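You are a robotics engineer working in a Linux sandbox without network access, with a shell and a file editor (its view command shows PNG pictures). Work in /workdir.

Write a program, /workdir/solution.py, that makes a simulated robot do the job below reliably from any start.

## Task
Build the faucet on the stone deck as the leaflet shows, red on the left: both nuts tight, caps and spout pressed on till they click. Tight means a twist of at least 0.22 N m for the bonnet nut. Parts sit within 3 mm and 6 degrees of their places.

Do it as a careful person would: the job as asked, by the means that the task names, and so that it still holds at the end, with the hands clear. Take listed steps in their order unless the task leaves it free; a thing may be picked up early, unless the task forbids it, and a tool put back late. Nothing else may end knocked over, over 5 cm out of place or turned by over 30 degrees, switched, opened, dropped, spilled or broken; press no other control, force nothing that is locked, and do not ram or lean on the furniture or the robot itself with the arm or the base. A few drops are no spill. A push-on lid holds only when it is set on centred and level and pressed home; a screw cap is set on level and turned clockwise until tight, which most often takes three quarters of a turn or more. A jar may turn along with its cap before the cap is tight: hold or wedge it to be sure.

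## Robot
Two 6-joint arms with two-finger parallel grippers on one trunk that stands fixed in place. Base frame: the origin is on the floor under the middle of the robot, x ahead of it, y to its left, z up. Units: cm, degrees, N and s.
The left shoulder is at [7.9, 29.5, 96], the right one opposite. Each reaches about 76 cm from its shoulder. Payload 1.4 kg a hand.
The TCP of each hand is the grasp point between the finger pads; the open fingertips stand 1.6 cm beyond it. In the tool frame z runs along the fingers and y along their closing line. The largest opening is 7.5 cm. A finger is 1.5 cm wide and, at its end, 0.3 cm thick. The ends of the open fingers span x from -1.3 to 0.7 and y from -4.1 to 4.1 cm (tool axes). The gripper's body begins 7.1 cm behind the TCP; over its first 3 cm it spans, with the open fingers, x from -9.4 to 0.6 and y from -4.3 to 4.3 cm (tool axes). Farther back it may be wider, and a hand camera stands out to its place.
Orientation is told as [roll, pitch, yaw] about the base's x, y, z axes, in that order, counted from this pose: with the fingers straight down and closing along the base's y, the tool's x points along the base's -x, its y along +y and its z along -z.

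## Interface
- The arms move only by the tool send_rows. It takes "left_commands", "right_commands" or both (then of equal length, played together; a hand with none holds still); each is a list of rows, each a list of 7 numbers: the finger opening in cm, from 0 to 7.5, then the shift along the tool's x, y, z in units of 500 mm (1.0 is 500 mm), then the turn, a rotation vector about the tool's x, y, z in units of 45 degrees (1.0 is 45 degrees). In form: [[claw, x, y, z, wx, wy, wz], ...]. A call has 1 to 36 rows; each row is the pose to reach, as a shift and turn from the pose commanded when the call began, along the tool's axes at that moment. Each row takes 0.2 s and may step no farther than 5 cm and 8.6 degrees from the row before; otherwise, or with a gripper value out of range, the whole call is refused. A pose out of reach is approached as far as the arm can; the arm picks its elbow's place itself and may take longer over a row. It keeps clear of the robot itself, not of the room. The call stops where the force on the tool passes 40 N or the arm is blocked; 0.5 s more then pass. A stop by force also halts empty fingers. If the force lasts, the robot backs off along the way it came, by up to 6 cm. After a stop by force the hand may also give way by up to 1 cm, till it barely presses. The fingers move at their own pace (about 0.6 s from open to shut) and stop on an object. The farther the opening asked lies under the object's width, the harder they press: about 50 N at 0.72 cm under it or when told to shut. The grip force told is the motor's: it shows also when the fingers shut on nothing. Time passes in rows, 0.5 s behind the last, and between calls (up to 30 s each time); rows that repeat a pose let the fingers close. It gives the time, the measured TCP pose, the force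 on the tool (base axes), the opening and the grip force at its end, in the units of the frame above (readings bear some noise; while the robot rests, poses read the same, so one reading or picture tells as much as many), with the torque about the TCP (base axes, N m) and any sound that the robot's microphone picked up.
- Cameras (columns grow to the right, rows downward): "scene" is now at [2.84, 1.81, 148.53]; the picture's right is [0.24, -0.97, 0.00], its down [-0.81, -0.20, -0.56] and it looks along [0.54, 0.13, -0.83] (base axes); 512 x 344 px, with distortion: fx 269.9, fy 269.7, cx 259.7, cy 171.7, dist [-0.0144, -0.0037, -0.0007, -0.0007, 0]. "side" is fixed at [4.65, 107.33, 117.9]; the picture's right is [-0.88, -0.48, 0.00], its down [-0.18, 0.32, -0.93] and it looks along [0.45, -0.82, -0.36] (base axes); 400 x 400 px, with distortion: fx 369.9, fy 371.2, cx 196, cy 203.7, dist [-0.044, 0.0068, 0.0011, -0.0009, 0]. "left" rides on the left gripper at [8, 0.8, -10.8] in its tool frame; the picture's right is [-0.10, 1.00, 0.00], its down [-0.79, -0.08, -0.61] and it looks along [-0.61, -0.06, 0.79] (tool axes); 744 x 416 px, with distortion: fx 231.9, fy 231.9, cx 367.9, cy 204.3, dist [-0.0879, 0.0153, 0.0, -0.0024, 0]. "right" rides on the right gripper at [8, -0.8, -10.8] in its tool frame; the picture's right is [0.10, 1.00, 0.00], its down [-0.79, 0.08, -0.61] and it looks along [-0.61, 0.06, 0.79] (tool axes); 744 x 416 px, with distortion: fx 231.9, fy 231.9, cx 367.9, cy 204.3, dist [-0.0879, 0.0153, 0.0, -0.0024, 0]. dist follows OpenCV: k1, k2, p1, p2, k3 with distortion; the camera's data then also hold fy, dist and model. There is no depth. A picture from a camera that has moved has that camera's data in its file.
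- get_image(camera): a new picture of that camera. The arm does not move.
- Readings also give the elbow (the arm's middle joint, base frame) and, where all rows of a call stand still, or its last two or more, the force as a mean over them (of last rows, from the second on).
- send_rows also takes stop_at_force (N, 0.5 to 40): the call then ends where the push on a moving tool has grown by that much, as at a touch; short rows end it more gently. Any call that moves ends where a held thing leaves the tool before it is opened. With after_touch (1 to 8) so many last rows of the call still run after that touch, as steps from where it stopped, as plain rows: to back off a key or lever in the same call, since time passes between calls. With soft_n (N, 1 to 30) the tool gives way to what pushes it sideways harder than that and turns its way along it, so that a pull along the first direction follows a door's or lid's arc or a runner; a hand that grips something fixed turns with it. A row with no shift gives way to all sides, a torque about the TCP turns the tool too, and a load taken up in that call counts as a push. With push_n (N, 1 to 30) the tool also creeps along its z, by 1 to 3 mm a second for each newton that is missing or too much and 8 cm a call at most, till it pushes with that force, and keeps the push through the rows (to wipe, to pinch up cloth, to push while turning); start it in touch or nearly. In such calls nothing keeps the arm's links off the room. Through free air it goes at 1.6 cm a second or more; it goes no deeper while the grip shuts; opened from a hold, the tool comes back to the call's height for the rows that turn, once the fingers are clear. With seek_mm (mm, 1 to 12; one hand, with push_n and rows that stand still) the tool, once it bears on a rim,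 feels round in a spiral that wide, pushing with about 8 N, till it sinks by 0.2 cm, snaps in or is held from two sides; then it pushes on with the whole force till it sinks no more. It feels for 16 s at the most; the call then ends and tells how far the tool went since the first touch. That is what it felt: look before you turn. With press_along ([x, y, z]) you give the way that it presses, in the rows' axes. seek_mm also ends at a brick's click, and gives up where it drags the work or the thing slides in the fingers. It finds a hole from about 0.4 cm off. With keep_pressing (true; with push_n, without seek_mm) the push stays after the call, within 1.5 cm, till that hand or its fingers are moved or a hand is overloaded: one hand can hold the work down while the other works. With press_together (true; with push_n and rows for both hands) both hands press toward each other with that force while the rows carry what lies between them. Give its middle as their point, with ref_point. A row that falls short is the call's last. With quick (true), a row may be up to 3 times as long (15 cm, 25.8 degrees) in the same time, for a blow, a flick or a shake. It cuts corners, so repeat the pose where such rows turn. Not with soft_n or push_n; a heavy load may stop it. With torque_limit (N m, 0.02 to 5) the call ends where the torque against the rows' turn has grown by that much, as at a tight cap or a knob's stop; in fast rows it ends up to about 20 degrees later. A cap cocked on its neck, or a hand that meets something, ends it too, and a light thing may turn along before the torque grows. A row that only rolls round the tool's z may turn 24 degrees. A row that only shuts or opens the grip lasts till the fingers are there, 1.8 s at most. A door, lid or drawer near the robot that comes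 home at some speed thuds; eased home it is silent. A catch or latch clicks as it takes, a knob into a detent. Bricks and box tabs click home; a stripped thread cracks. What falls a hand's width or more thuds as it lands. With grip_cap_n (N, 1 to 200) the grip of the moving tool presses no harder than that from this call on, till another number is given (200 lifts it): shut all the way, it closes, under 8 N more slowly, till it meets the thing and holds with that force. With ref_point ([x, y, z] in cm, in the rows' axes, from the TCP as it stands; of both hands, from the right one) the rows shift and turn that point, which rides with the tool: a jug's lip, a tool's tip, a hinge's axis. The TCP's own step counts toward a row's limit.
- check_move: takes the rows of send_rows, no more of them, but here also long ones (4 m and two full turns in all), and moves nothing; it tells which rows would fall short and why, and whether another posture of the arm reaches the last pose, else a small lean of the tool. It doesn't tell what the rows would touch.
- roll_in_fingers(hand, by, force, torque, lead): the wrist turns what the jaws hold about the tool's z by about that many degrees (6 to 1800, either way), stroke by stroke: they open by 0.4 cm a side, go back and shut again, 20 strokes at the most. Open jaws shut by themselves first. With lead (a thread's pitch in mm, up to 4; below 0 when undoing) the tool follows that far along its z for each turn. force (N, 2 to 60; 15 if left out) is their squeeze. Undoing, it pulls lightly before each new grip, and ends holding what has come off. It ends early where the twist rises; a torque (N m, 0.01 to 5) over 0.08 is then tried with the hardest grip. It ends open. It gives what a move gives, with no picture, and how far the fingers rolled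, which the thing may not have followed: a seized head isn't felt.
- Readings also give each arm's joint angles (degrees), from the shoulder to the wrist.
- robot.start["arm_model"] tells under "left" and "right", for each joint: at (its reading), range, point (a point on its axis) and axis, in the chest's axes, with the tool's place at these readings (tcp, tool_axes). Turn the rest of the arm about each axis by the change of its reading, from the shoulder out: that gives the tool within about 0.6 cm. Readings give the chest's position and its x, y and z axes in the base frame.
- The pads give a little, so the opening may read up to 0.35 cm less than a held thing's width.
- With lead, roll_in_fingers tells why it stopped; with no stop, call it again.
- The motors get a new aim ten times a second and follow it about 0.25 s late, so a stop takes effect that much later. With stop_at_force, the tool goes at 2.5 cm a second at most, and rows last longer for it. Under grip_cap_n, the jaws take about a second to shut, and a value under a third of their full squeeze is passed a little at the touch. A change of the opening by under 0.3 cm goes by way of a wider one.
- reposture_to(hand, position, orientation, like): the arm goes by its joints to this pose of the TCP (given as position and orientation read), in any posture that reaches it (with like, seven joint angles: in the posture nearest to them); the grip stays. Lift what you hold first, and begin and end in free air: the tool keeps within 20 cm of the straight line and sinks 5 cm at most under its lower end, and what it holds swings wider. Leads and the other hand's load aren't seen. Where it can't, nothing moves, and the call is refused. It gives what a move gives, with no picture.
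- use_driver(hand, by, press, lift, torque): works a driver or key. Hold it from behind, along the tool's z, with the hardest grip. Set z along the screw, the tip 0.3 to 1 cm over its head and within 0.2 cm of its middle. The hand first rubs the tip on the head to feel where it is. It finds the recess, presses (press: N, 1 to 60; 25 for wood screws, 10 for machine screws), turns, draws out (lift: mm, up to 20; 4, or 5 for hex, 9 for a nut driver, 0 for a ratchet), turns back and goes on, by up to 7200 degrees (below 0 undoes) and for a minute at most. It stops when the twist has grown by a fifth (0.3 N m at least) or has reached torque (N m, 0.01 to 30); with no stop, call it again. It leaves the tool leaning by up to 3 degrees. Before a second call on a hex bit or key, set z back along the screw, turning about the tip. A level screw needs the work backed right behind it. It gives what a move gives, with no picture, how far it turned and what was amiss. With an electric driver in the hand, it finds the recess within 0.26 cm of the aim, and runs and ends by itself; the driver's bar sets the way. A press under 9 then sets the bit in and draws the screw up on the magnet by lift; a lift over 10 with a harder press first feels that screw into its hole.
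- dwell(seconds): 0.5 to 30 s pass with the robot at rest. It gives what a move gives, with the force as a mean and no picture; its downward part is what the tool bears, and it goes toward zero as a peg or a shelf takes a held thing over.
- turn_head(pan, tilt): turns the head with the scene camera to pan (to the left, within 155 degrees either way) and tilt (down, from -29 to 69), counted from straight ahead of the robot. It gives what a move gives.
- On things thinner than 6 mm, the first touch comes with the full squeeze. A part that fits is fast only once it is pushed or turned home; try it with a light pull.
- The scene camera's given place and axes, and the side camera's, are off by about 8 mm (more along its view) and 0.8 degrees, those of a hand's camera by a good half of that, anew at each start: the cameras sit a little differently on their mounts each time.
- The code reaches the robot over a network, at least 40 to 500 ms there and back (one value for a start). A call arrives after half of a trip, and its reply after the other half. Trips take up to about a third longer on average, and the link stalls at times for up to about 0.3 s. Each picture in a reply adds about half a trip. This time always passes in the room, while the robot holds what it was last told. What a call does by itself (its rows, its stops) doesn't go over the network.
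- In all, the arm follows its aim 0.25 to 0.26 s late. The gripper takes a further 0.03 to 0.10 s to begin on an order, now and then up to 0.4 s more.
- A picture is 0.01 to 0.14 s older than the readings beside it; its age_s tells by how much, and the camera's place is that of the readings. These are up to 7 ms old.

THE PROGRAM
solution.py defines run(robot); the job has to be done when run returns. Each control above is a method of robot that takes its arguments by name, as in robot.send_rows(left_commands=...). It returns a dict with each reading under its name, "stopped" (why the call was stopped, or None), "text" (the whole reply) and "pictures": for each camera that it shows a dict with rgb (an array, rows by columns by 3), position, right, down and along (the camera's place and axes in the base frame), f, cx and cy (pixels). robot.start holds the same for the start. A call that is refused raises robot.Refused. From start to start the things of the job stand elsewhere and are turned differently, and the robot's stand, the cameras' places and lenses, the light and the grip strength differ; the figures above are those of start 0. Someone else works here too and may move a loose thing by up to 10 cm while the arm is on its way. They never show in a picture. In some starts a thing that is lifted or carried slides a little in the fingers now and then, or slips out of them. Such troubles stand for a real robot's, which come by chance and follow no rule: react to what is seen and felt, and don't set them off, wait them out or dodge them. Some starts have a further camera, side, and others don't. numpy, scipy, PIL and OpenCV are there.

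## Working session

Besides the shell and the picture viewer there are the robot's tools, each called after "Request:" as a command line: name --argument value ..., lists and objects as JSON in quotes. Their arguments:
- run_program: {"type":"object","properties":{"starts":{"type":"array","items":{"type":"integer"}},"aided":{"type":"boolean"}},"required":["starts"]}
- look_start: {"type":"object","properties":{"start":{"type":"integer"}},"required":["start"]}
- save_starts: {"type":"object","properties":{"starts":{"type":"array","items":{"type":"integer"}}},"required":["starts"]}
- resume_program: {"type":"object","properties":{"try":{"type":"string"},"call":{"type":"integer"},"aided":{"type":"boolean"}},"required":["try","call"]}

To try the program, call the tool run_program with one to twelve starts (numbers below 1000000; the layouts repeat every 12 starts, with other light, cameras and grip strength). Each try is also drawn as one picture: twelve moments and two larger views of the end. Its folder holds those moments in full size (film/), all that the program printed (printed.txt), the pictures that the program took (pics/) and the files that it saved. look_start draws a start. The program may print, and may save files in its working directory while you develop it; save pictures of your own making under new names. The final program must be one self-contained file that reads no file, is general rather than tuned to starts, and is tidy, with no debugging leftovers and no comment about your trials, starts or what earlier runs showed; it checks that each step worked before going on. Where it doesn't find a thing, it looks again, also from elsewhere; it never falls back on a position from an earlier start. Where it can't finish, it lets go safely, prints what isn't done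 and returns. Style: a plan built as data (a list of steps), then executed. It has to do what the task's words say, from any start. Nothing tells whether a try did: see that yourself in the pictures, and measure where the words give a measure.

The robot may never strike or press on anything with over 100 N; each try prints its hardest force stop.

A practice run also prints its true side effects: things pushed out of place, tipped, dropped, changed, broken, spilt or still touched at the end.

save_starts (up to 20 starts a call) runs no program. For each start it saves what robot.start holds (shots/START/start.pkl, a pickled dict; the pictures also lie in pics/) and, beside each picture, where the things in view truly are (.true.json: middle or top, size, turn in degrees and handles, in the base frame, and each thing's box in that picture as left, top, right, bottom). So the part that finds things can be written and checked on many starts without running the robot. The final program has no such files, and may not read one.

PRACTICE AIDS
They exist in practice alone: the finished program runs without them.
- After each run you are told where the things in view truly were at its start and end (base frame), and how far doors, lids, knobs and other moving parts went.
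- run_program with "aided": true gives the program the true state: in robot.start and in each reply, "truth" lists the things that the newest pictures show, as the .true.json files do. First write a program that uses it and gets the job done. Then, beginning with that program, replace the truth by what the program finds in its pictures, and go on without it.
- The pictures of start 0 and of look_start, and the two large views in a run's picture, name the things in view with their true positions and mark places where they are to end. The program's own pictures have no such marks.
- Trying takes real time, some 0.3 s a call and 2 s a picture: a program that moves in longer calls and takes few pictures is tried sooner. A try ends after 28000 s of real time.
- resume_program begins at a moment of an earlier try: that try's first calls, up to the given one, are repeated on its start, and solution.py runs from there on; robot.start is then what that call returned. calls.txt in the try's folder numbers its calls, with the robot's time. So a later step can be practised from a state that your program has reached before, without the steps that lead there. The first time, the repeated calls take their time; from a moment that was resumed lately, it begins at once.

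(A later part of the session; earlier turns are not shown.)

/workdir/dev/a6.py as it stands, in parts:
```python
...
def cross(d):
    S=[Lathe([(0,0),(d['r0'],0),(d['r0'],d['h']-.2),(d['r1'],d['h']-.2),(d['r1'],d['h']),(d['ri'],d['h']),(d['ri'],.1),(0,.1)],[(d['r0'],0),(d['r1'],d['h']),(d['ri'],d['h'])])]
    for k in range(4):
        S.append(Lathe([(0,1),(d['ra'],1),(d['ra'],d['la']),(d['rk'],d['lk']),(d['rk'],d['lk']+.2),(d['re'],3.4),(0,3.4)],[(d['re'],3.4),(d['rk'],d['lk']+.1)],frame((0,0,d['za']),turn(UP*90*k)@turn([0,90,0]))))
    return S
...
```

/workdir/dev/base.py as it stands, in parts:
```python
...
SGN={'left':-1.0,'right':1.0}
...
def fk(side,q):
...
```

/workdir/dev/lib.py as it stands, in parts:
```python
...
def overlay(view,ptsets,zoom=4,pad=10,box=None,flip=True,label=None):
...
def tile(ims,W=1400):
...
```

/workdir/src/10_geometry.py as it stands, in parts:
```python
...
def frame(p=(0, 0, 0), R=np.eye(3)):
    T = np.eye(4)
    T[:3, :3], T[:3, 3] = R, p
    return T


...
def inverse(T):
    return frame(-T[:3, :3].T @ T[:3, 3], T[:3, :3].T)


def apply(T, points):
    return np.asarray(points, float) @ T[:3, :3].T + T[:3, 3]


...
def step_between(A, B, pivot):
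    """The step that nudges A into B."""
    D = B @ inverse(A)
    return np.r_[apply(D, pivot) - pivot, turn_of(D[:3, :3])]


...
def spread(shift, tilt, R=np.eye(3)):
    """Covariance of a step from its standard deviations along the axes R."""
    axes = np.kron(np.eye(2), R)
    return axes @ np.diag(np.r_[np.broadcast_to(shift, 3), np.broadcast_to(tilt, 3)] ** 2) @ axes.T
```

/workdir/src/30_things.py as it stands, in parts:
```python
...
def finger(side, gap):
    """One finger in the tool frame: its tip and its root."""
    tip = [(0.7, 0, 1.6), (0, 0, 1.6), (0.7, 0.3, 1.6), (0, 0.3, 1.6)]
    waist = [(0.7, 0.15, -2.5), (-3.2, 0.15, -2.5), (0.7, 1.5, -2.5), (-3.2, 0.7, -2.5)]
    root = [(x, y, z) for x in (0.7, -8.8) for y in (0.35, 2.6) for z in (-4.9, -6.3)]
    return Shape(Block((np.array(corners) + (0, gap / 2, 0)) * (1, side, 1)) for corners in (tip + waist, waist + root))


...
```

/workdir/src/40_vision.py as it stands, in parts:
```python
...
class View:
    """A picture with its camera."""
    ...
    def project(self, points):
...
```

```bash
cd /workdir && cat src/40_vision.py && cat dev/base.py && cat dev/lib.py
```

```text
# ----------------------------------------------------------------------------------------------
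# Vision: shapes are matched to pictures by their edges and their paints.
# ----------------------------------------------------------------------------------------------

def ramp(value, none, full):
    return np.clip((value - none) / (full - none), 0, 1)


def sample(image, uv, how=cv2.INTER_LINEAR):
    return cv2.remap(image, uv.astype(np.float32), None, how, borderMode=cv2.BORDER_REPLICATE)


class View:
    """A picture with its camera."""
    BINS = 8

    def __init__(self, picture):
        u, _, vt = np.linalg.svd(np.array([picture["right"], picture["down"], picture["along"]], float).T)
        self.pose = frame(picture["position"], u @ vt)
        self.focal = np.array([picture["f"], picture.get("fy", picture["f"])], float)
        self.centre = np.array([picture["cx"], picture["cy"]], float)
        self.lens = np.array(picture.get("dist", np.zeros(5)), float)
        rgb = np.asarray(picture["rgb"], np.float32)
        self.rgb = rgb * np.float32(235 / max(np.percentile(rgb[::4, ::4, 0], 90), 100))
        self.size = np.array(rgb.shape[1::-1])
        self.maps = {}

    @property
    def eye(self):
        return self.pose[:3, 3]

    def project(self, points):
        local = (points - self.eye) @ self.pose[:3, :3]
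        flat = local[..., :2] / np.maximum(local[..., 2], 0.35 * norm(local) + 1e-9)[..., None]
        x, y = flat[..., 0], flat[..., 1]
        k1, k2, p1, p2, k3 = self.lens
        r2 = x * x + y * y
        gain = 1 + r2 * (k1 + r2 * (k2 + r2 * k3))
        bent = np.stack([x * gain + 2 * p1 * x * y + p2 * (r2 + 2 * x * x),
                         y * gain + 2 * p2 * x * y + p1 * (r2 + 2 * y * y)], axis=-1)
        return bent * self.focal + self.centre

    def jacobian(self, points):
        """Pixels per cm of each point's shift: n x 2 x 3."""
        return (self.project(points[:, None] + 0.01 * np.eye(3)) - self.project(points)[:, None]).transpose(0, 2, 1) * 100

    def ray(self, uv):
        K = np.array([[self.focal[0], 0, self.centre[0]], [0, self.focal[1], self.centre[1]], [0, 0, 1]])
        flat = cv2.undistortPointsIter(np.array(uv, float).reshape(1, 1, 2), K, self.lens, None, None, (3, 40, 1e-6))
        return self.pose[:3, :3] @ unit(np.r_[flat.ravel(), 1])

    def shows(self, points, margin=3):
        uv = self.project(points)
        return ((uv > margin) & (uv < self.size - 1 - margin)).all(-1)

    @cached_property
    def signal(self):
        """Brightness and two colour differences, scaled so that edges of each count alike."""
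        level = np.sqrt(np.maximum(self.rgb, 0) + 20) * 22
        return level @ np.float32([[0.33, 1.0, 0.45], [0.34, -1.0, 0.45], [0.33, 0.0, -0.9]])

    @cached_property
    def tensor(self):
        smooth = cv2.GaussianBlur(self.signal, (0, 0), 0.6)
        gx, gy = (cv2.Sobel(smooth, cv2.CV_32F, *order, scale=0.125) for order in ((1, 0), (0, 1)))
        xx, xy, yy = (cv2.transform(a * b, np.ones((1, 3))) for a, b in ((gx, gx), (gx, gy), (gy, gy)))
        strength = np.sqrt(xx + yy)
        scale = 1 / np.maximum(strength, 1e-3) / (strength + 2.5 + 0.6 * cv2.blur(strength, (9, 9)))
        return (xx - yy) * scale, 2 * xy * scale

    def map(self, name):
        """How well each pixel shows a paint (by name) or an edge across a direction (by number)."""
        if name not in self.maps:
            if isinstance(name, str):
                r, g, b = cv2.split(cv2.GaussianBlur(self.rgb, (0, 0), 0.6) + np.float32(8))
                self.maps[name] = PAINTS[name](r, g, b).astype(np.float32)
            else:
                phi = 2 * math.pi * name / self.BINS
                aligned = np.maximum(self.tensor[0] * math.cos(phi) + self.tensor[1] * math.sin(phi), 0)
                self.maps[name] = aligned * aligned / np.maximum(cv2.magnitude(*self.tensor), 1e-3)
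        return self.maps[name]


PAINTS = {
    "dark": lambda r, g, b: ramp(np.maximum(np.maximum(r, g), b), 130, 60),
    "red": lambda r, g, b: ramp(r / g, 1.6, 2.3),
    "blue": lambda r, g, b: ramp(b / np.maximum(r, g), 1.15, 1.5),
    "brass": lambda r, g, b: ramp(b / g, 0.7, 0.5) * ramp(r / g, 1.9, 1.6),
    "white": lambda r, g, b: ramp(np.minimum(b, r), 130, 190),
}


class Sketch:
    """What a view would show of a shape: edge points and painted points, less those hidden."""

    def __init__(self, view, shape, others=Shape(), gap_px=3.0):
        eye, solid = view.eye, shape + others
        edges, painted = [], {}
        for piece in shape.pieces:
            middle = piece.a if isinstance(piece, Cone) else piece.corners.mean(0)
            edges.append(piece.edges(eye, gap_px * norm(middle - eye) / view.focal[0]))
            for paint, points in piece.patches(eye):
                painted.setdefault(paint, []).append(points)
        edges = np.vstack(edges)
        own = edges[~shape.hides(edges[:, :3], eye)]
        edges = own[view.shows(own[:, :3]) & ~others.hides(own[:, :3], eye)]
        self.share = len(edges) / max(len(own), 1)
        self.points, self.directions = edges[:, :3], edges[:, 3:]
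        self.painted = {}
        for paint, points in painted.items():
            points = np.vstack(points)
            points = points[view.shows(points) & ~solid.hides(points, eye)]
            if len(points) >= 3:
                self.painted[paint] = points

    def trace(self, view, move):
        """The edge points after the move: in space, in the picture, and their normals there."""
        points = apply(move, self.points)
        uv = view.project(points)
        along = unit(view.project(apply(move, self.points + 0.02 * self.directions)) - uv)
        return points, uv, along[:, ::-1] * (1, -1)

    def scores(self, view, move, reach):
        """How well the sketch matches when it is moved and then slid by up to reach pixels."""
        _, uv, normals = self.trace(view, move)
        bins = np.round(np.arctan2(normals[:, 1], normals[:, 0]) / np.pi * view.BINS).astype(int) % view.BINS
        groups = [(int(k), uv[bins == k], 1 / len(uv)) for k in np.unique(bins)]
        for paint, points in self.painted.items():
            weight = 0.35 / len(self.painted)
            groups.append((paint, view.project(apply(move, points)), weight / len(points)))
            if paint != "dark":
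                hull = cv2.convexHull(uv.astype(np.float32))[:, 0]
                groups.append((paint, hull + 2.5 * unit(hull - hull.mean(0)), -weight / len(hull)))
        side = 2 * np.asarray(reach, int) + 1
        total = np.zeros(side[::-1], np.float32)
        for name, spots, weight in groups:
            corners = np.round(spots).astype(int) - reach
            lo, hi = corners.min(0), corners.max(0) + side
            window = view.map(name)[np.ix_(np.arange(lo[1], hi[1]).clip(0, view.size[1] - 1),
                                           np.arange(lo[0], hi[0]).clip(0, view.size[0] - 1))]
            windows = np.lib.stride_tricks.sliding_window_view(window, side[::-1])
            total += weight * windows[corners[:, 1] - lo[1], corners[:, 0] - lo[0]].sum(0)
        return total


@dataclass
class Match:
    pose: np.ndarray
    score: float = 0.0
    spread: np.ndarray = None
    share: float = 0.0


def edge_offsets(view, uv, normals, reach):
    """For each point: how far along its normal the nearest clear edge lies, and how clear it is."""
    steps = np.arange(-reach - 1, reach + 1.01, 0.5)
    line = uv[:, None] + steps[:, None] * normals[:, None]
    along = normals[:, None, ::-1] * (1, -1)
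    colours = sum(sample(view.signal, line + k * along, cv2.INTER_CUBIC) for k in (-1, 0, 1)) / 3
    slope, steps = norm(colours[:, 2:] - colours[:, :-2]), steps[1:-1]
    left, here, right = slope[:, :-2], slope[:, 1:-1], slope[:, 2:]
    merit = (here >= left) * (here > right) * np.sqrt(here) * np.exp(-(steps[1:-1] / reach) ** 2)
    at = np.arange(len(uv)), merit.argmax(1)
    fine = 0.25 * (left[at] - right[at]) / np.minimum(left[at] - 2 * here[at] + right[at], -1e-6)
    return steps[1:-1][at[1]] + fine.clip(-0.3, 0.3), (merit[at] > 0) * ramp(here[at], 2.0, 14.0)


def refine(view, sketch, start, guess, doubt, pivot, reaches):
    """Pull the sketch (drawn at the pose start) onto the picture's edges, held back by the guess."""
    pose, sure = start, np.linalg.inv(doubt)
    for reach in reaches:
        points, uv, normals = sketch.trace(view, pose @ inverse(start))
        offsets, clear = edge_offsets(view, uv, normals, reach)
        J = np.einsum("ni,nij,njk->nk", normals, view.jacobian(points), step_jacobian(points - pivot))
        strayed, step = step_between(guess, pose, pivot), np.zeros(6)
        for _ in range(3):
            weight = clear / (1 + ((offsets - J @ step) / (0.3 * reach)) ** 2) * min(1.0, 60 / len(uv)) / 0.5 ** 2
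            H = J.T @ (J * weight[:, None]) + sure
            step = np.linalg.solve(H, J.T @ (weight * offsets) - sure @ strayed)
        pose = nudged(pose, step, pivot)
    return pose, np.linalg.inv(H)


def locate(view, shape, guess, doubt, pivot, others=Shape(), tries=16):
    """Find a shape near its guessed pose. doubt is the covariance of the guess about the pivot."""
    sketch = Sketch(view, shape.moved(guess), others, 4.0)
    if len(sketch.points) < 10:
        return Match(guess, 0.0, doubt)
    J = (view.jacobian(sketch.points) @ step_jacobian(sketch.points - pivot)).mean(0)
    seen = J @ doubt @ J.T + np.eye(2)
    gain, sure = doubt @ J.T @ np.linalg.inv(seen), np.linalg.inv(doubt)
    reach = np.clip(3 * np.sqrt(np.diag(seen)), 3, 70).astype(int)
    slides = np.stack(np.meshgrid(*(np.arange(-r, r + 1) for r in reach)), axis=-1)
    cost = 0.008 * (slides @ np.linalg.inv(seen) * slides).sum(-1)
    draws = np.random.default_rng(0).standard_normal((tries, 6)) @ np.linalg.cholesky(doubt).T
    draws[0] = 0
    found = []
    for step in draws - draws @ (gain @ J).T:
        scores = cv2.GaussianBlur(sketch.scores(view, nudged(np.eye(4), step, pivot), reach), (0, 0), 0.8) - cost
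        found.append((scores.max(), step + gain @ slides.reshape(-1, 2)[scores.argmax()]))
    matches = []
    for _, step in sorted(found, key=lambda item: -item[0])[:3]:
        start = nudged(guess, step, pivot)
        for reaches, gap in (((5, 3.5, 2.5), 4.0), ((2, 1.5, 1.5), 2.5)):
            sketch = Sketch(view, shape.moved(start), others, gap)
            if len(sketch.points) < 10:
                break
            drawn, (start, cov) = start, refine(view, sketch, start, guess, doubt, pivot, reaches)
        else:
            strayed = step_between(guess, start, pivot)
            score = sketch.scores(view, start @ inverse(drawn), np.zeros(2, int)).item()
            matches.append(Match(start, score - 0.002 * strayed @ sure @ strayed, cov, sketch.share))
    return max(matches, key=lambda match: match.score, default=Match(guess, 0.0, doubt))
import numpy as np, cv2, math, pickle, time
from scipy.spatial.transform import Rotation as Rot

R0 = np.diag([-1.0, 1.0, -1.0])
def rpy_to_R(o): return Rot.from_euler('xyz', o, degrees=True).as_matrix() @ R0
def R_to_rpy(R): return Rot.from_matrix(R @ R0).as_euler('xyz', degrees=True)

def camR(p): return np.array([p['right'], p['down'], p['along']], float).T
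def camK(p): return np.array([[p['f'],0,p['cx']],[0,p.get('fy',p['f']),p['cy']],[0,0,1.0]])
def project(p, X):
    X=np.atleast_2d(np.asarray(X,float))
    Xc=(X-np.array(p['position']))@camR(p)
    return cv2.projectPoints(Xc,np.zeros(3),np.zeros(3),camK(p),np.array(p['dist'],float))[0].reshape(-1,2)
def rays(p, uv):
    uv=np.atleast_2d(np.asarray(uv,float))
    n=cv2.undistortPointsIter(uv.reshape(-1,1,2),camK(p),np.array(p['dist'],float),None,None,(3,50,1e-9)).reshape(-1,2)
    return np.c_[n,np.ones(len(n))]@camR(p).T
def on_plane(p, uv, z):
    d=rays(p,uv); o=np.array(p['position'])
    return o+d*((z-o[2])/d[:,2])[:,None]

class Arm:
    def __init__(s, robot, side):
        s.robot=robot; s.side=side; s.take(robot.start)
        s.cp=s.p.copy(); s.cR=s.R.copy(); s.claw=min(7.5,s.gap)
    def take(s, r):
        s.last=r
        s.p=np.array(r[s.side+'_position'],float); s.R=rpy_to_R(r[s.side+'_orientation'])
        s.F=np.array(r[s.side+'_ft_force']); s.T=np.array(r[s.side+'_ft_torque']); s.gap=r[s.side+'_finger_gap']
        s.q=np.array(r[s.side+'_joint angles'])
    def rows(s, p, R, claw, step=4.0, turn=8.0):
        d=s.cR.T@(np.asarray(p,float)-s.cp); w=Rot.from_matrix(s.cR.T@R).as_rotvec(degrees=True)
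        n=max(1,math.ceil(np.linalg.norm(d)/step),math.ceil(np.linalg.norm(w)/turn))
        return [[claw,*(d*k/n/50),*(w*k/n/45)] for k in range(1,n+1)]
    def go(s, p, R=None, claw=None, step=4.0, hold=0, **kw):
        R=s.cR if R is None else R
        s.claw=s.claw if claw is None else claw
        rows=s.rows(p,R,s.claw,step)
        rows+= [rows[-1]]*hold
        r=s.robot.send_rows(**{s.side+'_commands':[[float(v) for v in x] for x in rows]},**kw)
        s.take(r); s.cp=np.array(p,float); s.cR=R
        return r
    def look(s):
        r=s.robot.get_image(camera=s.side)
        return r

SGN={'left':-1.0,'right':1.0}
def ik(side,p,R):
    """joint angles (6) in the readings' convention, and distance margin to full stretch"""
    p=np.asarray(p,float); R=np.asarray(R,float); s=SGN[side]
    x,z=R[...,:,0],R[...,:,2]
    C=p-4.4*x-16.63*z-np.array([6.0,-30*s,96.0])
    az=np.arctan2(C[...,1],C[...,0]); r=np.hypot(C[...,0],C[...,1])
    u=np.stack([np.cos(az),np.sin(az),0*az],-1); n=np.stack([-np.sin(az),np.cos(az),0*az],-1)
    zu=(z*u).sum(-1); zn=(z*n).sum(-1)
    a=np.arctan2(zu,z[...,2])%(2*np.pi)
    wr=r-2-7.4*np.sin(a); wz=C[...,2]-7.4*np.cos(a)
    D=np.hypot(wr,wz); L1,L2=26.4,25.225
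    bend=np.arccos(np.clip((D*D-L1*L1-L2*L2)/(2*L1*L2),-1,1))
    q2=np.arctan2(wr,wz)-np.arctan2(L2*np.sin(bend),L1+L2*np.cos(bend))
    q4=bend+np.radians(13.755); q5=a-q2-q4
    q6=np.pi/2-s*np.arcsin(np.clip(zn,-1,1))
    x0=u*np.cos(a)[...,None]; x0[...,2]=-np.sin(a)
    q7=s*np.arctan2((np.cross(x0,x)*z).sum(-1),(x0*x).sum(-1))
    return np.degrees(np.stack([s*az,q2,q4,q5,q6,q7],-1)), L1+L2-D
def fk(side,q):
    s=SGN[side]; q1,q2,q4,q5,q6,q7=np.radians(q)
    az=s*q1; u=np.array([np.cos(az),np.sin(az),0]); n=np.array([-np.sin(az),np.cos(az),0]); up=np.array([0,0,1.0])
    d=lambda a: u*np.sin(a)+up*np.cos(a)
    a=q2+q4+q5
    C=np.array([6.0,-30*s,96.0])+2*u+26.4*d(q2)+25.225*d(q2+q4-np.radians(13.755))+7.4*d(a)
    b=-s*(q6-np.pi/2)
    z=d(a)*np.cos(b)+n*np.sin(b); x0=d(a+np.pi/2)
    x=x0*np.cos(s*q7)+np.cross(z,x0)*np.sin(s*q7)
    R=np.c_[x,np.cross(z,x),z]
    return C+4.4*x+16.63*z,R
def pose(psi,theta,roll=0):
    return Rot.from_euler('z',psi,degrees=True).as_matrix()@rpy_to_R([0,-theta,0])@Rot.from_euler('z',roll,degrees=True).as_matrix()
def jac(side,q):
    p,R=fk(side,q); J=np.zeros((6,6))
    for i in range(6):
        d=np.zeros(6); d[i]=1e-3; p2,R2=fk(side,q+d)
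        J[:3,i]=(p2-p)/1e-3; J[3:,i]=Rot.from_matrix(R2@R.T).as_rotvec(degrees=True)/1e-3
    return J   # cm/deg, deg/deg
import glob, pickle, json, time, sys, os
os.environ['OPENBLAS_NUM_THREADS']='1'
def _load(upto):
    for f in sorted(glob.glob('/workdir/src/*.py')):
        if int(os.path.basename(f)[:2])<=upto: exec(compile(open(f).read(),f,'exec'),globals())
_load(99)
np.set_printoptions(precision=2,suppress=True,linewidth=200)
def overlay(view,ptsets,zoom=4,pad=10,box=None,flip=True,label=None):
    allp=np.vstack(ptsets) if len(ptsets) else None
    if box is None: box=np.r_[allp.min(0)-pad,allp.max(0)+pad]
    x0,y0,x1,y1=[int(v) for v in box]; w,h=view.size
    x0,y0,x1,y1=max(x0,0),max(y0,0),min(x1,w),min(y1,h)
    im=cv2.resize(np.clip(view.rgb[y0:y1,x0:x1,::-1],0,255).astype(np.uint8),None,fx=zoom,fy=zoom,interpolation=cv2.INTER_CUBIC)
    for P,col in zip(ptsets,[(0,255,0),(255,0,255),(255,255,0),(0,0,255)]*9):
        for u,v in P: cv2.circle(im,(int(round((u-x0+.5)*zoom-.5)),int(round((v-y0+.5)*zoom-.5))),1 if zoom>=3 else 0,col,-1)
    if flip: im=im[::-1,::-1].copy()
    if label: cv2.putText(im,label,(3,14),0,0.45,(0,0,0),3); cv2.putText(im,label,(3,14),0,0.45,(0,255,255),1)
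    return im
def pts(view,shape,T,others=None,gap=3.0): return view.project(Sketch(view,shape.moved(T),others or Shape(),gap).points)
def tile(ims,W=1400):
    rows=[];row=[];w=0
    for im in ims:
        if row and w+im.shape[1]>W: rows.append(row);row=[];w=0
        row.append(im);w+=im.shape[1]
    rows.append(row); out=[]
    W=max(sum(i.shape[1] for i in r) for r in rows)
    for r in rows:
        h=max(i.shape[0] for i in r); x=np.hstack([np.pad(i,((0,h-i.shape[0]),(0,0),(0,0))) for i in r]); out.append(np.pad(x,((0,0),(0,W-x.shape[1]),(0,0))))
    return np.vstack(out)
```

View /workdir/start0/pics/000_scene.png

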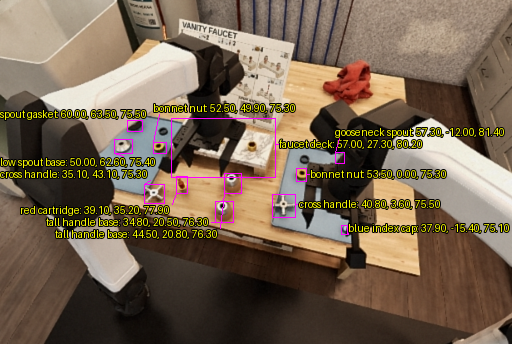

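```bash
cd /workdir && cat solution.py | sed -n 60,200p; cat dev/a9.py; ls v | head -100; ls shots/0 shots/0/pics; python3 -c "
import json
d=json.load(open('shots/0/pics/000_scene.true.json'))
print(d if not isinstance(d,dict) else d.keys())
"
```

```text
    q2=np.arctan2(wr,wz)-np.arctan2(L2*np.sin(bend),L1+L2*np.cos(bend))
    q4=bend+np.radians(13.755); q5=a-q2-q4
    q6=np.pi/2-s*np.arcsin(np.clip(zn,-1,1))
    x0=u*np.cos(a)[...,None]; x0[...,2]=-np.sin(a)
    q7=s*np.arctan2((np.cross(x0,x)*z).sum(-1),(x0*x).sum(-1))
    return np.degrees(np.stack([s*az,q2,q4,q5,q6,q7],-1)), L1+L2-D
def fk(side,q):
    s=SGN[side]; q1,q2,q4,q5,q6,q7=np.radians(q)
    az=s*q1; u=np.array([np.cos(az),np.sin(az),0]); n=np.array([-np.sin(az),np.cos(az),0]); up=np.array([0,0,1.0])
    d=lambda a: u*np.sin(a)+up*np.cos(a)
    a=q2+q4+q5
    C=np.array([6.0,-30*s,96.0])+2*u+26.4*d(q2)+25.225*d(q2+q4-np.radians(13.755))+7.4*d(a)
    b=-s*(q6-np.pi/2)
    z=d(a)*np.cos(b)+n*np.sin(b); x0=d(a+np.pi/2)
    x=x0*np.cos(s*q7)+np.cross(z,x0)*np.sin(s*q7)
    R=np.c_[x,np.cross(z,x),z]
    return C+4.4*x+16.63*z,R
def pose(psi,theta,roll=0):
    return Rot.from_euler('z',psi,degrees=True).as_matrix()@rpy_to_R([0,-theta,0])@Rot.from_euler('z',roll,degrees=True).as_matrix()
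def jac(side,q):
    p,R=fk(side,q); J=np.zeros((6,6))
    for i in range(6):
        d=np.zeros(6); d[i]=1e-3; p2,R2=fk(side,q+d)
        J[:3,i]=(p2-p)/1e-3; J[3:,i]=Rot.from_matrix(R2@R.T).as_rotvec(degrees=True)/1e-3
    return J   # cm/deg, deg/deg

def run(robot):
    np.set_printoptions(precision=2,suppress=True,linewidth=200)
    A={s:Arm(robot,s) for s in ('left','right')}; log=[]; press=[]
    dk=robot.start['truth'][0]; c=np.array(dk['centre']); yaw=np.radians(dk['yaw']+90)
    ex=np.array([np.cos(yaw),np.sin(yaw),0]); ey=np.array([-np.sin(yaw),np.cos(yaw),0])
    def at(x,y,z): p=c+x*ex+y*ey; p[2]=z; return p
    def snap(side,name):
        a=A[side]; g=a.look(); log.append((name,side,a.p,a.R,a.q,g['pictures'][side],g['truth'],a.gap,a.cp,a.cR,a.F))
    def az(side,p): return np.degrees(np.arctan2(p[1]+30*SGN[side],p[0]-6))
    for side,ys in (('right',(-10,)),('left',(10,-3))):
        a=A[side]; home=(a.cp.copy(),a.cR.copy())
        for y in ys:
            for th in (15,35,52):
                for d in (-30,0,30):
                    p=at(-1,y,91 if th>20 else 92); R=pose(az(side,p)+d,th)
                    while ik(side,p,R)[1]<1.0: p[:2]-=0.5*np.array([np.cos(np.radians(az(side,p))),np.sin(np.radians(az(side,p)))])
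                    if side=='right' and p[1]<-12 : continue
                    a.go(p,R,hold=2); snap(side,'pose')
        if side=='right': a.go(*home)
    a=A['left']; p=at(-1,10,87); R=pose(az('left',p),35); a.go(p+[0,0,3],R)
    for d in [(2,0,0),(-2,0,0),(0,2,0),(0,-2,0),(0,0,2),(0,0,-2)]:
        a.go(p+d); a.go(p,hold=2); snap('left','back')
    for g in (5,2.5,1,0): a.go(p,claw=g,hold=4); snap('left','gap')
    p=at(-4,5,85); a.go(p+[0,0,3]); a.go(p,hold=2); snap('left','press')
    for k in range(1,13):
        r=a.go(p-[0,0,0.5*k],hold=1); qc=ik('left',a.cp,a.cR)[0]; qm=ik('left',a.p,a.R)[0]
        print(a.cp,a.p,'dq',qm-qc,'F',a.F,a.T,r['stopped']); press.append((a.cp,a.cR,a.p,a.R,a.F,a.T))
        if k%3==0: snap('left','press')
        if r['stopped']: print(r['text']); break
    a.go(a.cp+[0,0,4]); a.cp=a.p.copy(); print(a.p)
    r=a.go(a.cp-[0,0,3],stop_at_force=4,step=0.5); print(r['text'].split('right_pos')[0],r['stopped'])
    down=[float(v) for v in a.R.T@[0,0,-1]]
    for n in (5,15,25):
        r=robot.send_rows(left_commands=[[0,0,0,0,0,0,0]]*12,push_n=n,press_along=down); a.take(r)
        print(n,a.p,R_to_rpy(a.R),a.F,r['stopped'],r['time'],[l for l in r['text'].split('\n') if not l.startswith(('left_','right_','chest','head','time'))])
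    a.go(a.cp+[0,0,6])
    pickle.dump((log,press),open('log.pkl','wb'))
import sys; sys.path.insert(0,'dev')
from lib import *
out=[];ims=[]
for run in ('007_start10','007_start6'):
  log,_=pickle.load(open(f'runs/{run}/log.pkl','rb'))
  for i,(name,side,p,R,q,pic,tr,gap,cp,cR,F) in enumerate(log):
    dk=[t for t in tr if t['name']=='faucet deck'][0]; T0=upright((*dk['centre'][:2],74),dk['yaw']+90)
    v=View(pic); H=frame(p,R); t=time.time(); oth=fingers(gap).moved(H)
    m=locate(v,DECK,T0,spread(0.6,2.5),v.eye,oth,tries=30)
    E=T0@inverse(m.pose); tc=inverse(v.pose)
    st=step_between(np.eye(4),E,v.eye); Rc=R.T
    print(run[-2:],i,name,side[0],q[[0,1,3,4,5,6]].round(0),'cam err(tool)',Rc@st[:3],Rc@st[3:],f'{m.score:.2f} {time.time()-t:.2f}')
    out.append((run,name,side,H,q,v.pose,T0,m.pose,m.score,m.spread,F))
    if i in(1,11,20,36) : ims.append(overlay(v,[pts(v,DECK,m.pose,oth)],1,box=(0,0,744,300),label=f'{i}'))
pickle.dump(out,open('dev/deckfits.pkl','wb'))
cv2.imwrite('v/a.png',tile(ims,1500))
a.png
p0.png
p1.png
p2.png
scenes0.png
scenes1.png
shank.png
side0.png
valveL.png
valveR.png
shots/0:
pics
start.pkl

shots/0/pics:
000_left.json
000_left.png
000_left.true.json
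000_right.json
000_right.png
000_right.true.json
000_scene.json
000_scene.png
000_scene.true.json
000_side.json
000_side.png
000_side.true.json
dict_keys(['time_s', 'things'])
```

```bash
cd /workdir && python3 - <<'E'
import json,glob,numpy as np,pickle
for s in range(12):
    th={}
    for f in glob.glob(f'shots/{s}/pics/*.true.json'):
        for t in json.load(open(f))['things']:
            c=t.get('centre') or t.get('middle') or t.get('top')
            th[(t['name'],tuple(c))]=t
    short=lambda n:''.join(w[:3] for w in n.split())
    print(s,' '.join(f"{short(n)}({c[0]:.0f},{c[1]:.0f}{',y%.0f'%t['yaw'] if 'deck' in n or 'goose' in n else ''})" for (n,c),t in sorted(th.items())))
E
python3 -c "
import json
for t in json.load(open('/workdir/shots/10/pics/000_scene.true.json'))['things'][:4]: print(t)"; ls runs/007_start10 runs/007_start10/film; tail -30 runs/007_start10/printed.txt
```

```text
0 blucar(51,-7) bluindcap(38,-15) bonnut(52,50) bonnut(54,0) crohan(35,43) crohan(41,4) faudec(57,27,y-91) goospo(57,-12,y-90) lifrod(46,-12) lowspobas(50,63) redcar(39,35) redindcap(40,68) spogas(60,64) talhanbas(35,20) talhanbas(44,21) whirodcap(50,-22)
1 blucar(48,4) bluindcap(45,-22) bonnut(53,-13) bonnut(57,45) crohan(41,19) crohan(49,44) faudec(62,15,y-91) goospo(62,-22,y-90) lifrod(50,-22) lowspobas(42,60) redcar(49,19) redindcap(54,60) spogas(64,56) talhanbas(46,33) talhanbas(76,-6) whirodcap(44,-37)
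2 blucar(44,15) bluindcap(31,-18) bonnut(46,-17) bonnut(54,46) crohan(36,-8) crohan(42,34) faudec(55,16,y-90) goospo(57,-22,y-90) lifrod(46,-22) lowspobas(47,60) redcar(65,32) redindcap(41,59) spogas(59,57) talhanbas(42,48) talhanbas(46,-10) whirodcap(35,-24)
3 blucar(60,-23) bluindcap(47,-8) bonnut(49,56) bonnut(57,-4) crohan(38,59) crohan(41,-26) faudec(55,26,y-90) goospo(57,-12,y-90) lifrod(46,-12) lowspobas(44,73) redcar(66,25) redindcap(35,68) spogas(60,64) talhanbas(37,11) talhanbas(40,30) whirodcap(35,-12)
4 blucar(70,-15) bluindcap(38,-19) bonnut(52,-16) bonnut(53,47) crohan(37,2) crohan(41,55) faudec(56,17,y-87) goospo(57,-22,y-90) lifrod(46,-22) lowspobas(52,57) redcar(70,50) redindcap(41,64) spogas(60,54) talhanbas(33,29) talhanbas(42,18) whirodcap(34,-32)
5 blucar(64,7) bluindcap(43,-11) bonnut(54,48) bonnut(57,-1) crohan(38,60) crohan(44,-1) faudec(51,25,y150) goospo(58,-16,y-91) lifrod(46,-16) lowspobas(49,58) redcar(64,46) redindcap(50,72) spogas(60,58) talhanbas(40,-28) talhanbas(46,47) whirodcap(32,-12)
6 blucar(58,-25) bluindcap(45,-26) bonnut(45,37) bonnut(51,-22) crohan(33,6) crohan(58,31) faudec(54,8,y-92) goospo(53,-32,y-91) lifrod(41,-32) lowspobas(40,46) redcar(32,49) redindcap(39,55) spogas(55,44) talhanbas(33,17) talhanbas(34,-20) whirodcap(48,-42)
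7 blucar(76,-16) bluindcap(49,-19) bonnut(51,38) bonnut(52,-13) crohan(34,20) crohan(43,16) faudec(56,13,y-92) goospo(57,-25,y-88) lifrod(45,-26) lowspobas(38,40) redcar(33,27) redindcap(38,54) spogas(60,50) talhanbas(48,-41) talhanbas(50,46) whirodcap(34,-25)
8 blucar(64,4) bluindcap(45,-23) bonnut(54,-12) bonnut(56,35) crohan(35,3) crohan(64,39) faudec(54,10,y-94) goospo(55,-27,y-92) lifrod(44,-27) lowspobas(40,59) redcar(43,22) redindcap(36,48) spogas(60,48) talhanbas(35,-28) talhanbas(45,34) whirodcap(36,-37)
9 blucar(45,-29) bluindcap(51,-29) bonnut(61,-23) bonnut(63,32) crohan(46,-13) crohan(48,24) faudec(66,7,y-85) goospo(70,-32,y-89) lifrod(58,-32) lowspobas(55,33) redcar(52,16) redindcap(54,44) spogas(69,46) talhanbas(49,8) talhanbas(53,-44) whirodcap(46,-44)
10 blucar(29,-33) bluindcap(42,-19) bonnut(46,39) bonnut(47,-13) crohan(33,6) crohan(64,46) faudec(52,18,y-85) goospo(52,-22,y-90) lifrod(40,-22) lowspobas(39,54) redcar(50,63) redindcap(32,64) spogas(55,54) talhanbas(36,19) talhanbas(37,28) whirodcap(44,-32)
11 blucar(50,-33) bluindcap(52,-16) bonnut(59,-7) bonnut(62,41) crohan(40,31) crohan(43,12) faudec(57,15,y-93) goospo(62,-22,y-90) lifrod(50,-22) lowspobas(77,52) redcar(42,20) redindcap(43,44) spogas(65,54) talhanbas(50,51) talhanbas(71,14) whirodcap(38,-22)
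{'name': 'faucet deck', 'centre': [52.5, 17.6, 80.2], 'size': [32.0, 13.0, 12.4], 'yaw': -85.0, 'tilt': 0, 'foot_top_z': [74.0, 86.4], 'box': [178, 130, 272, 171]}
{'name': 'red cartridge', 'centre': [50.1, 63.2, 77.9], 'size': [2.6, 2.6, 7.8], 'yaw': 125.0, 'tilt': 0, 'foot_top_z': [74.0, 81.8], 'box': [97, 140, 111, 156]}
{'name': 'tall handle base', 'centre': [36.9, 28.0, 76.3], 'size': [5.4, 5.4, 4.7], 'yaw': 0.0, 'tilt': 0, 'foot_top_z': [74.0, 78.7], 'box': [182, 180, 200, 199]}
{'name': 'cross handle', 'centre': [63.6, 45.7, 75.3], 'size': [6.8, 6.8, 2.2], 'yaw': 30.0, 'tilt': 9, 'foot_top_z': [73.5, 77.0], 'box': [154, 120, 171, 132]}
runs/007_start10:
calls.txt
film
film.png
log.pkl
pics
printed.txt
solution.py

runs/007_start10/film:
00_0s.png
01_12s.png
02_25s.png
03_30s.png
04_42s.png
05_57s.png
06_70s.png
07_82s.png
08_94s.png
09_100s.png
10_115s.png
11_122s.png
left_joint angles: [11.6, 25.9, 0.0, 118.9, -3.3, 95.0, 6.5]
left_elbow: [19.32, 27.31, 119.72]
right_position: [31.02, -12.74, 99.39]
right_orientation: [0.9, -0.2, 1.0]
right_ft_force: [0.0, -0.3, -0.5]
right_ft_torque: [-0.04, -0.01, 0.0]
right_finger_gap: 7.52
right_gripper_force: 0.1
right_joint angles: [30.2, 14.8, 0.0, 84.6, 80.0, 89.3, 29.2]
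right_elbow: [13.58, -25.61, 121.5]
left joints allow a turn about the tool's z of: [130.0, -110.0]
chest position: [-0.02, 0.01, 95.99]
chest axes: [[1.0, 0.0, 0.0002], [0.0, 1.0, 0.0], [-0.0002, 0.0, 1.0]]
head pan, tilt: [4.7, 58.7]
stops so far: 1, the hardest at 40 N
stopped in row 2 (left hand): the force on the tool passed its limit at 40 N (the readings are from after the stop); the commanded pose is now the measured one
[49.17 22.13 85.13]
time: 111.6
left_position: [48.59, 22.24, 81.99]
left_orientation: [0.2, -36.7, -3.5]
left_ft_force: [-1.0, -0.9, 3.0]
left_ft_torque: [0.0, 0.13, 0.02]
left_finger_gap: 0.0
left_gripper_force: 0.0
left_joint angles: [11.6, 24.9, 0.0, 118.4, 0.4, 95.0, 6.5]
left_elbow: [18.81, 27.41, 120.0]
 None
5 [49.1  22.13 81.69] [  0.  -37.9  -3.4] [-4.1  0.9  8.5] None 114.7 ["left joints allow a turn about the tool's z of: [130.0, -110.0]", 'stops so far: 1, the hardest at 40 N']
15 [49.67 22.02 81.58] [ -0.2 -39.4  -3.3] [-8.8  2.2 14. ] None 117.8 ["left joints allow a turn about the tool's z of: [130.0, -110.0]", 'stops so far: 1, the hardest at 40 N']
25 [50.51 21.94 81.36] [ -0.4 -41.7  -3. ] [-12.4   1.1  24.8] None 120.8 ["left joints allow a turn about the tool's z of: [130.0, -110.0]", 'stops so far: 1, the hardest at 40 N']
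```

```bash
cd /workdir && cat > dev/b1.py <<'E'
import sys; sys.path.insert(0,'dev')
from lib import *
import base
D=pickle.load(open('dev/deckfits.pkl','rb'))
import pickle
st=pickle.load(open('shots/10/start.pkl','rb')); am=st['arm_model']
print(am['left'])
def axes(side,q7):
    m=am[side]; js=m['joints'] if 'joints' in m else m
    return js
E
python3 dev/b1.py | cut -c1-1800
```

```text
{'at': [-35.9, 4.65, 0.0, 87.96, 87.17, 90.45, -35.43], 'range': [[-148.0, 173.0], [-88.0, 118.0], [0.0, 0.0], [2.0, 175.0], [-88.0, 88.0], [2.0, 178.0], [-118.0, 118.0]], 'point': [[6.0, 30.0, -4.09], [7.62, 31.17, 0.0], [7.62, 31.17, 0.0], [9.36, 32.43, 26.31], [29.4, 46.94, 31.19], [32.63, 49.27, 23.8], [29.42, 46.99, 20.26]], 'axis': [[0.0, 0.0, -1.0], [-0.5863, 0.8101, 0.0], [0.0, 0.0, 0.0], [-0.5863, 0.8101, 0.0], [-0.5863, 0.8101, 0.0], [0.8101, 0.5863, 0.0038], [0.0015, -0.0085, 1.0]], 'slides': [False, False, False, False, False, False, False], 'tcp': [25.0, 47.06, 7.17], 'tool_axes': [[-1.0, -0.0081, 0.0014], [-0.0081, 0.9999, 0.0086], [-0.0015, 0.0085, -1.0]]}
```

```bash
cd /workdir && cat > dev/b1.py <<'E'
import sys; sys.path.insert(0,'dev')
from lib import *
import base
D=pickle.load(open('dev/deckfits.pkl','rb'))
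def links(side,q):
    s=base.SGN[side]; q1,q2,q4,q5,q6,q7=np.radians(q)
    az=s*q1; u=np.array([np.cos(az),np.sin(az),0]); n=np.array([-np.sin(az),np.cos(az),0]); up=Z
    d=lambda a: u*np.sin(a)+up*np.cos(a)
    a=q2+q4+q5
    B=np.array([6.0,-30*s,96.0]); S=B+2*u; E=S+26.4*d(q2); W=E+25.225*d(q2+q4-np.radians(13.755)); C=W+7.4*d(a)
    p,R=base.fk(side,q)
    return np.array([B,S,E,W,C,C]),np.array([up*s,n,n,n,d(a+np.pi/2),R[:,2]]),p,R
for model in ('mount','joints','joints+flex','all'):
 for run in ('007_start10','007_start6'):
  for side in ('left','right'):
    rows=[d for d in D if d[0]==run and d[2]==side and d[1] in('pose','back') and d[8]>0.68]
    A=[];b=[];Ws=[]
    for _,name,_,H,q,cam,T0,Tf,sc,cov,F in rows:
        q6=q[[0,1,3,4,5,6]]; P,Ax,p,R=links(side,q6); eye=cam[:3,3]
        e=step_between(np.eye(4),T0@inverse(Tf),eye)
        J=np.c_[np.radians(np.cross(Ax,eye-P)),Ax].T
        M=np.kron(np.eye(2),R)
        # gravity torque proxies
        C=P[4]+R[:,2]*6; masses=[(0.5*(P[1]+P[2]),1.0,1),(0.5*(P[2]+P[3]),1.0,2),(P[3],0.5,3),(C,1.0,5)]
        tau=np.array([sum(m*np.cross(c-P[j],-Z)@Ax[j] for c,m,k in masses if k>=j) for j in range(6)])
        G=np.zeros((6,6)); G[:3,:3]=np.eye(3); G[:,3:]=np.r_[np.radians(np.cross(np.eye(3),eye-T0[:3,3])).T,np.eye(3)]
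        cols=[M*[.5,.5,.5,.5,.5,.5],G*[.04,.04,.04,0,0,.3]]
        if model!='mount': cols.append(J*1.5)
        if model in('joints+flex','all'): cols.append(J*tau*np.array([0,.02,.03,.1,.1,.1]))
        if model=='all': cols.append(J*(q6-[10,40,80,10,90,0])*0.02)
        A.append(np.hstack(cols)); b.append(e); Ws.append(np.linalg.inv(cov*1+spread(0.05,0.15)))
    H=sum(a.T@w@a for a,w in zip(A,Ws))+np.eye(A[0].shape[1]); x=np.linalg.solve(H,sum(a.T@w@e for a,w,e in zip(A,Ws,b)))
    res=np.array([e-a@x for a,e in zip(A,b)]); chi=np.mean([r@w@r for r,w in zip(res,Ws)])
    print(model,run[-2:],side,len(rows),'rms',res.std(0),'chi %.1f'%chi, 'dq',(x[12:18]*1.5) if model!='mount' else '', x[18:24] if 'flex' in model else '')
print(np.sqrt(np.diag(rows[0][9])))
E
python3 dev/b1.py
```

```text
mount 10 left 22 rms [0.04 0.09 0.09 0.5  0.35 0.11] chi 19.1 dq  
mount 10 right 9 rms [0.24 0.22 0.2  0.85 0.88 0.3 ] chi 112.5 dq  
mount t6 left 19 rms [0.12 0.13 0.2  0.57 0.54 0.16] chi 19.0 dq  
mount t6 right 6 rms [0.08 0.04 0.09 0.12 0.37 0.1 ] chi 6.3 dq  
joints 10 left 22 rms [0.04 0.08 0.09 0.1  0.1  0.09] chi 4.2 dq [ 0.57 -1.04  1.14 -1.35 -1.39  0.08] 
joints 10 right 9 rms [0.11 0.06 0.08 0.1  0.31 0.19] chi 5.6 dq [-1.01  1.84 -1.21  2.69 -0.14  0.66] 
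joints t6 left 19 rms [0.11 0.14 0.2  0.5  0.36 0.16] chi 12.0 dq [ 0.    0.82 -0.45  0.77 -0.56  0.52] 
joints t6 right 6 rms [0.06 0.04 0.06 0.13 0.17 0.1 ] chi 2.8 dq [ 0.3   0.24  0.12 -0.25  0.83 -0.8 ] 
joints+flex 10 left 22 rms [0.04 0.09 0.05 0.09 0.12 0.09] chi 3.4 dq [ 0.58 -2.18  1.04 -1.3  -1.41  0.07] [ 0.    0.54 -0.02  0.5   0.3  -0.  ]
joints+flex 10 right 9 rms [0.1  0.06 0.09 0.12 0.18 0.19] chi 3.5 dq [-1.    1.73 -1.64  2.33 -0.14  0.7 ] [ 0.   -0.    0.06  0.92 -0.68 -0.  ]
joints+flex t6 left 19 rms [0.11 0.13 0.2  0.5  0.35 0.16] chi 11.0 dq [ 0.1   0.84 -0.83  0.6  -0.73  0.47] [ 0.    0.01 -0.09  0.89 -0.8   0.  ]
joints+flex t6 right 6 rms [0.04 0.03 0.04 0.06 0.05 0.08] chi 1.3 dq [ 0.33 -0.73 -0.53 -0.62  0.69 -0.71] [ 0.    0.46  0.08  1.09 -0.66  0.  ]
all 10 left 22 rms [0.04 0.07 0.05 0.09 0.11 0.12] chi 2.9 dq [ 0.55 -1.37  0.61 -0.94 -1.37  0.1 ] 
all 10 right 9 rms [0.09 0.06 0.07 0.11 0.19 0.19] chi 2.8 dq [-1.23  0.36 -0.82  1.78 -0.13  0.68] 
all t6 left 19 rms [0.11 0.13 0.2  0.5  0.34 0.13] chi 10.3 dq [ 0.22  0.84 -1.3   0.39 -0.75  0.39] 
all t6 right 6 rms [0.04 0.03 0.04 0.06 0.06 0.04] chi 1.1 dq [ 0.21 -0.49 -0.6   0.03  0.66 -0.7 ] 
[0.09 0.07 0.11 0.15 0.27 0.11]
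```

```bash
cd /workdir && cat > dev/b2.py <<'E'
import sys; sys.path.insert(0,'dev')
from lib import *
log,_=pickle.load(open('runs/007_start10/log.pkl','rb'))
ims=[]
for i,(name,side,p,R,q,pic,tr,gap,cp,cR,F) in enumerate(log):
    if name=='gap' and (gap>4 or gap<0.5) or i==20:
        v=View(pic); H=frame(p,R)
        P=[]
        for s in(1,-1):
            P.append(v.project(apply(H,np.vstack([b.corners for b in finger(s,gap).pieces]))))
        ims.append(overlay(v,P,2,box=(220,170,520,416),flip=False,label=f'{gap}'))
cv2.imwrite('v/a.png',tile(ims,1900))
E
python3 dev/b2.py
```

```text
(no output)
```

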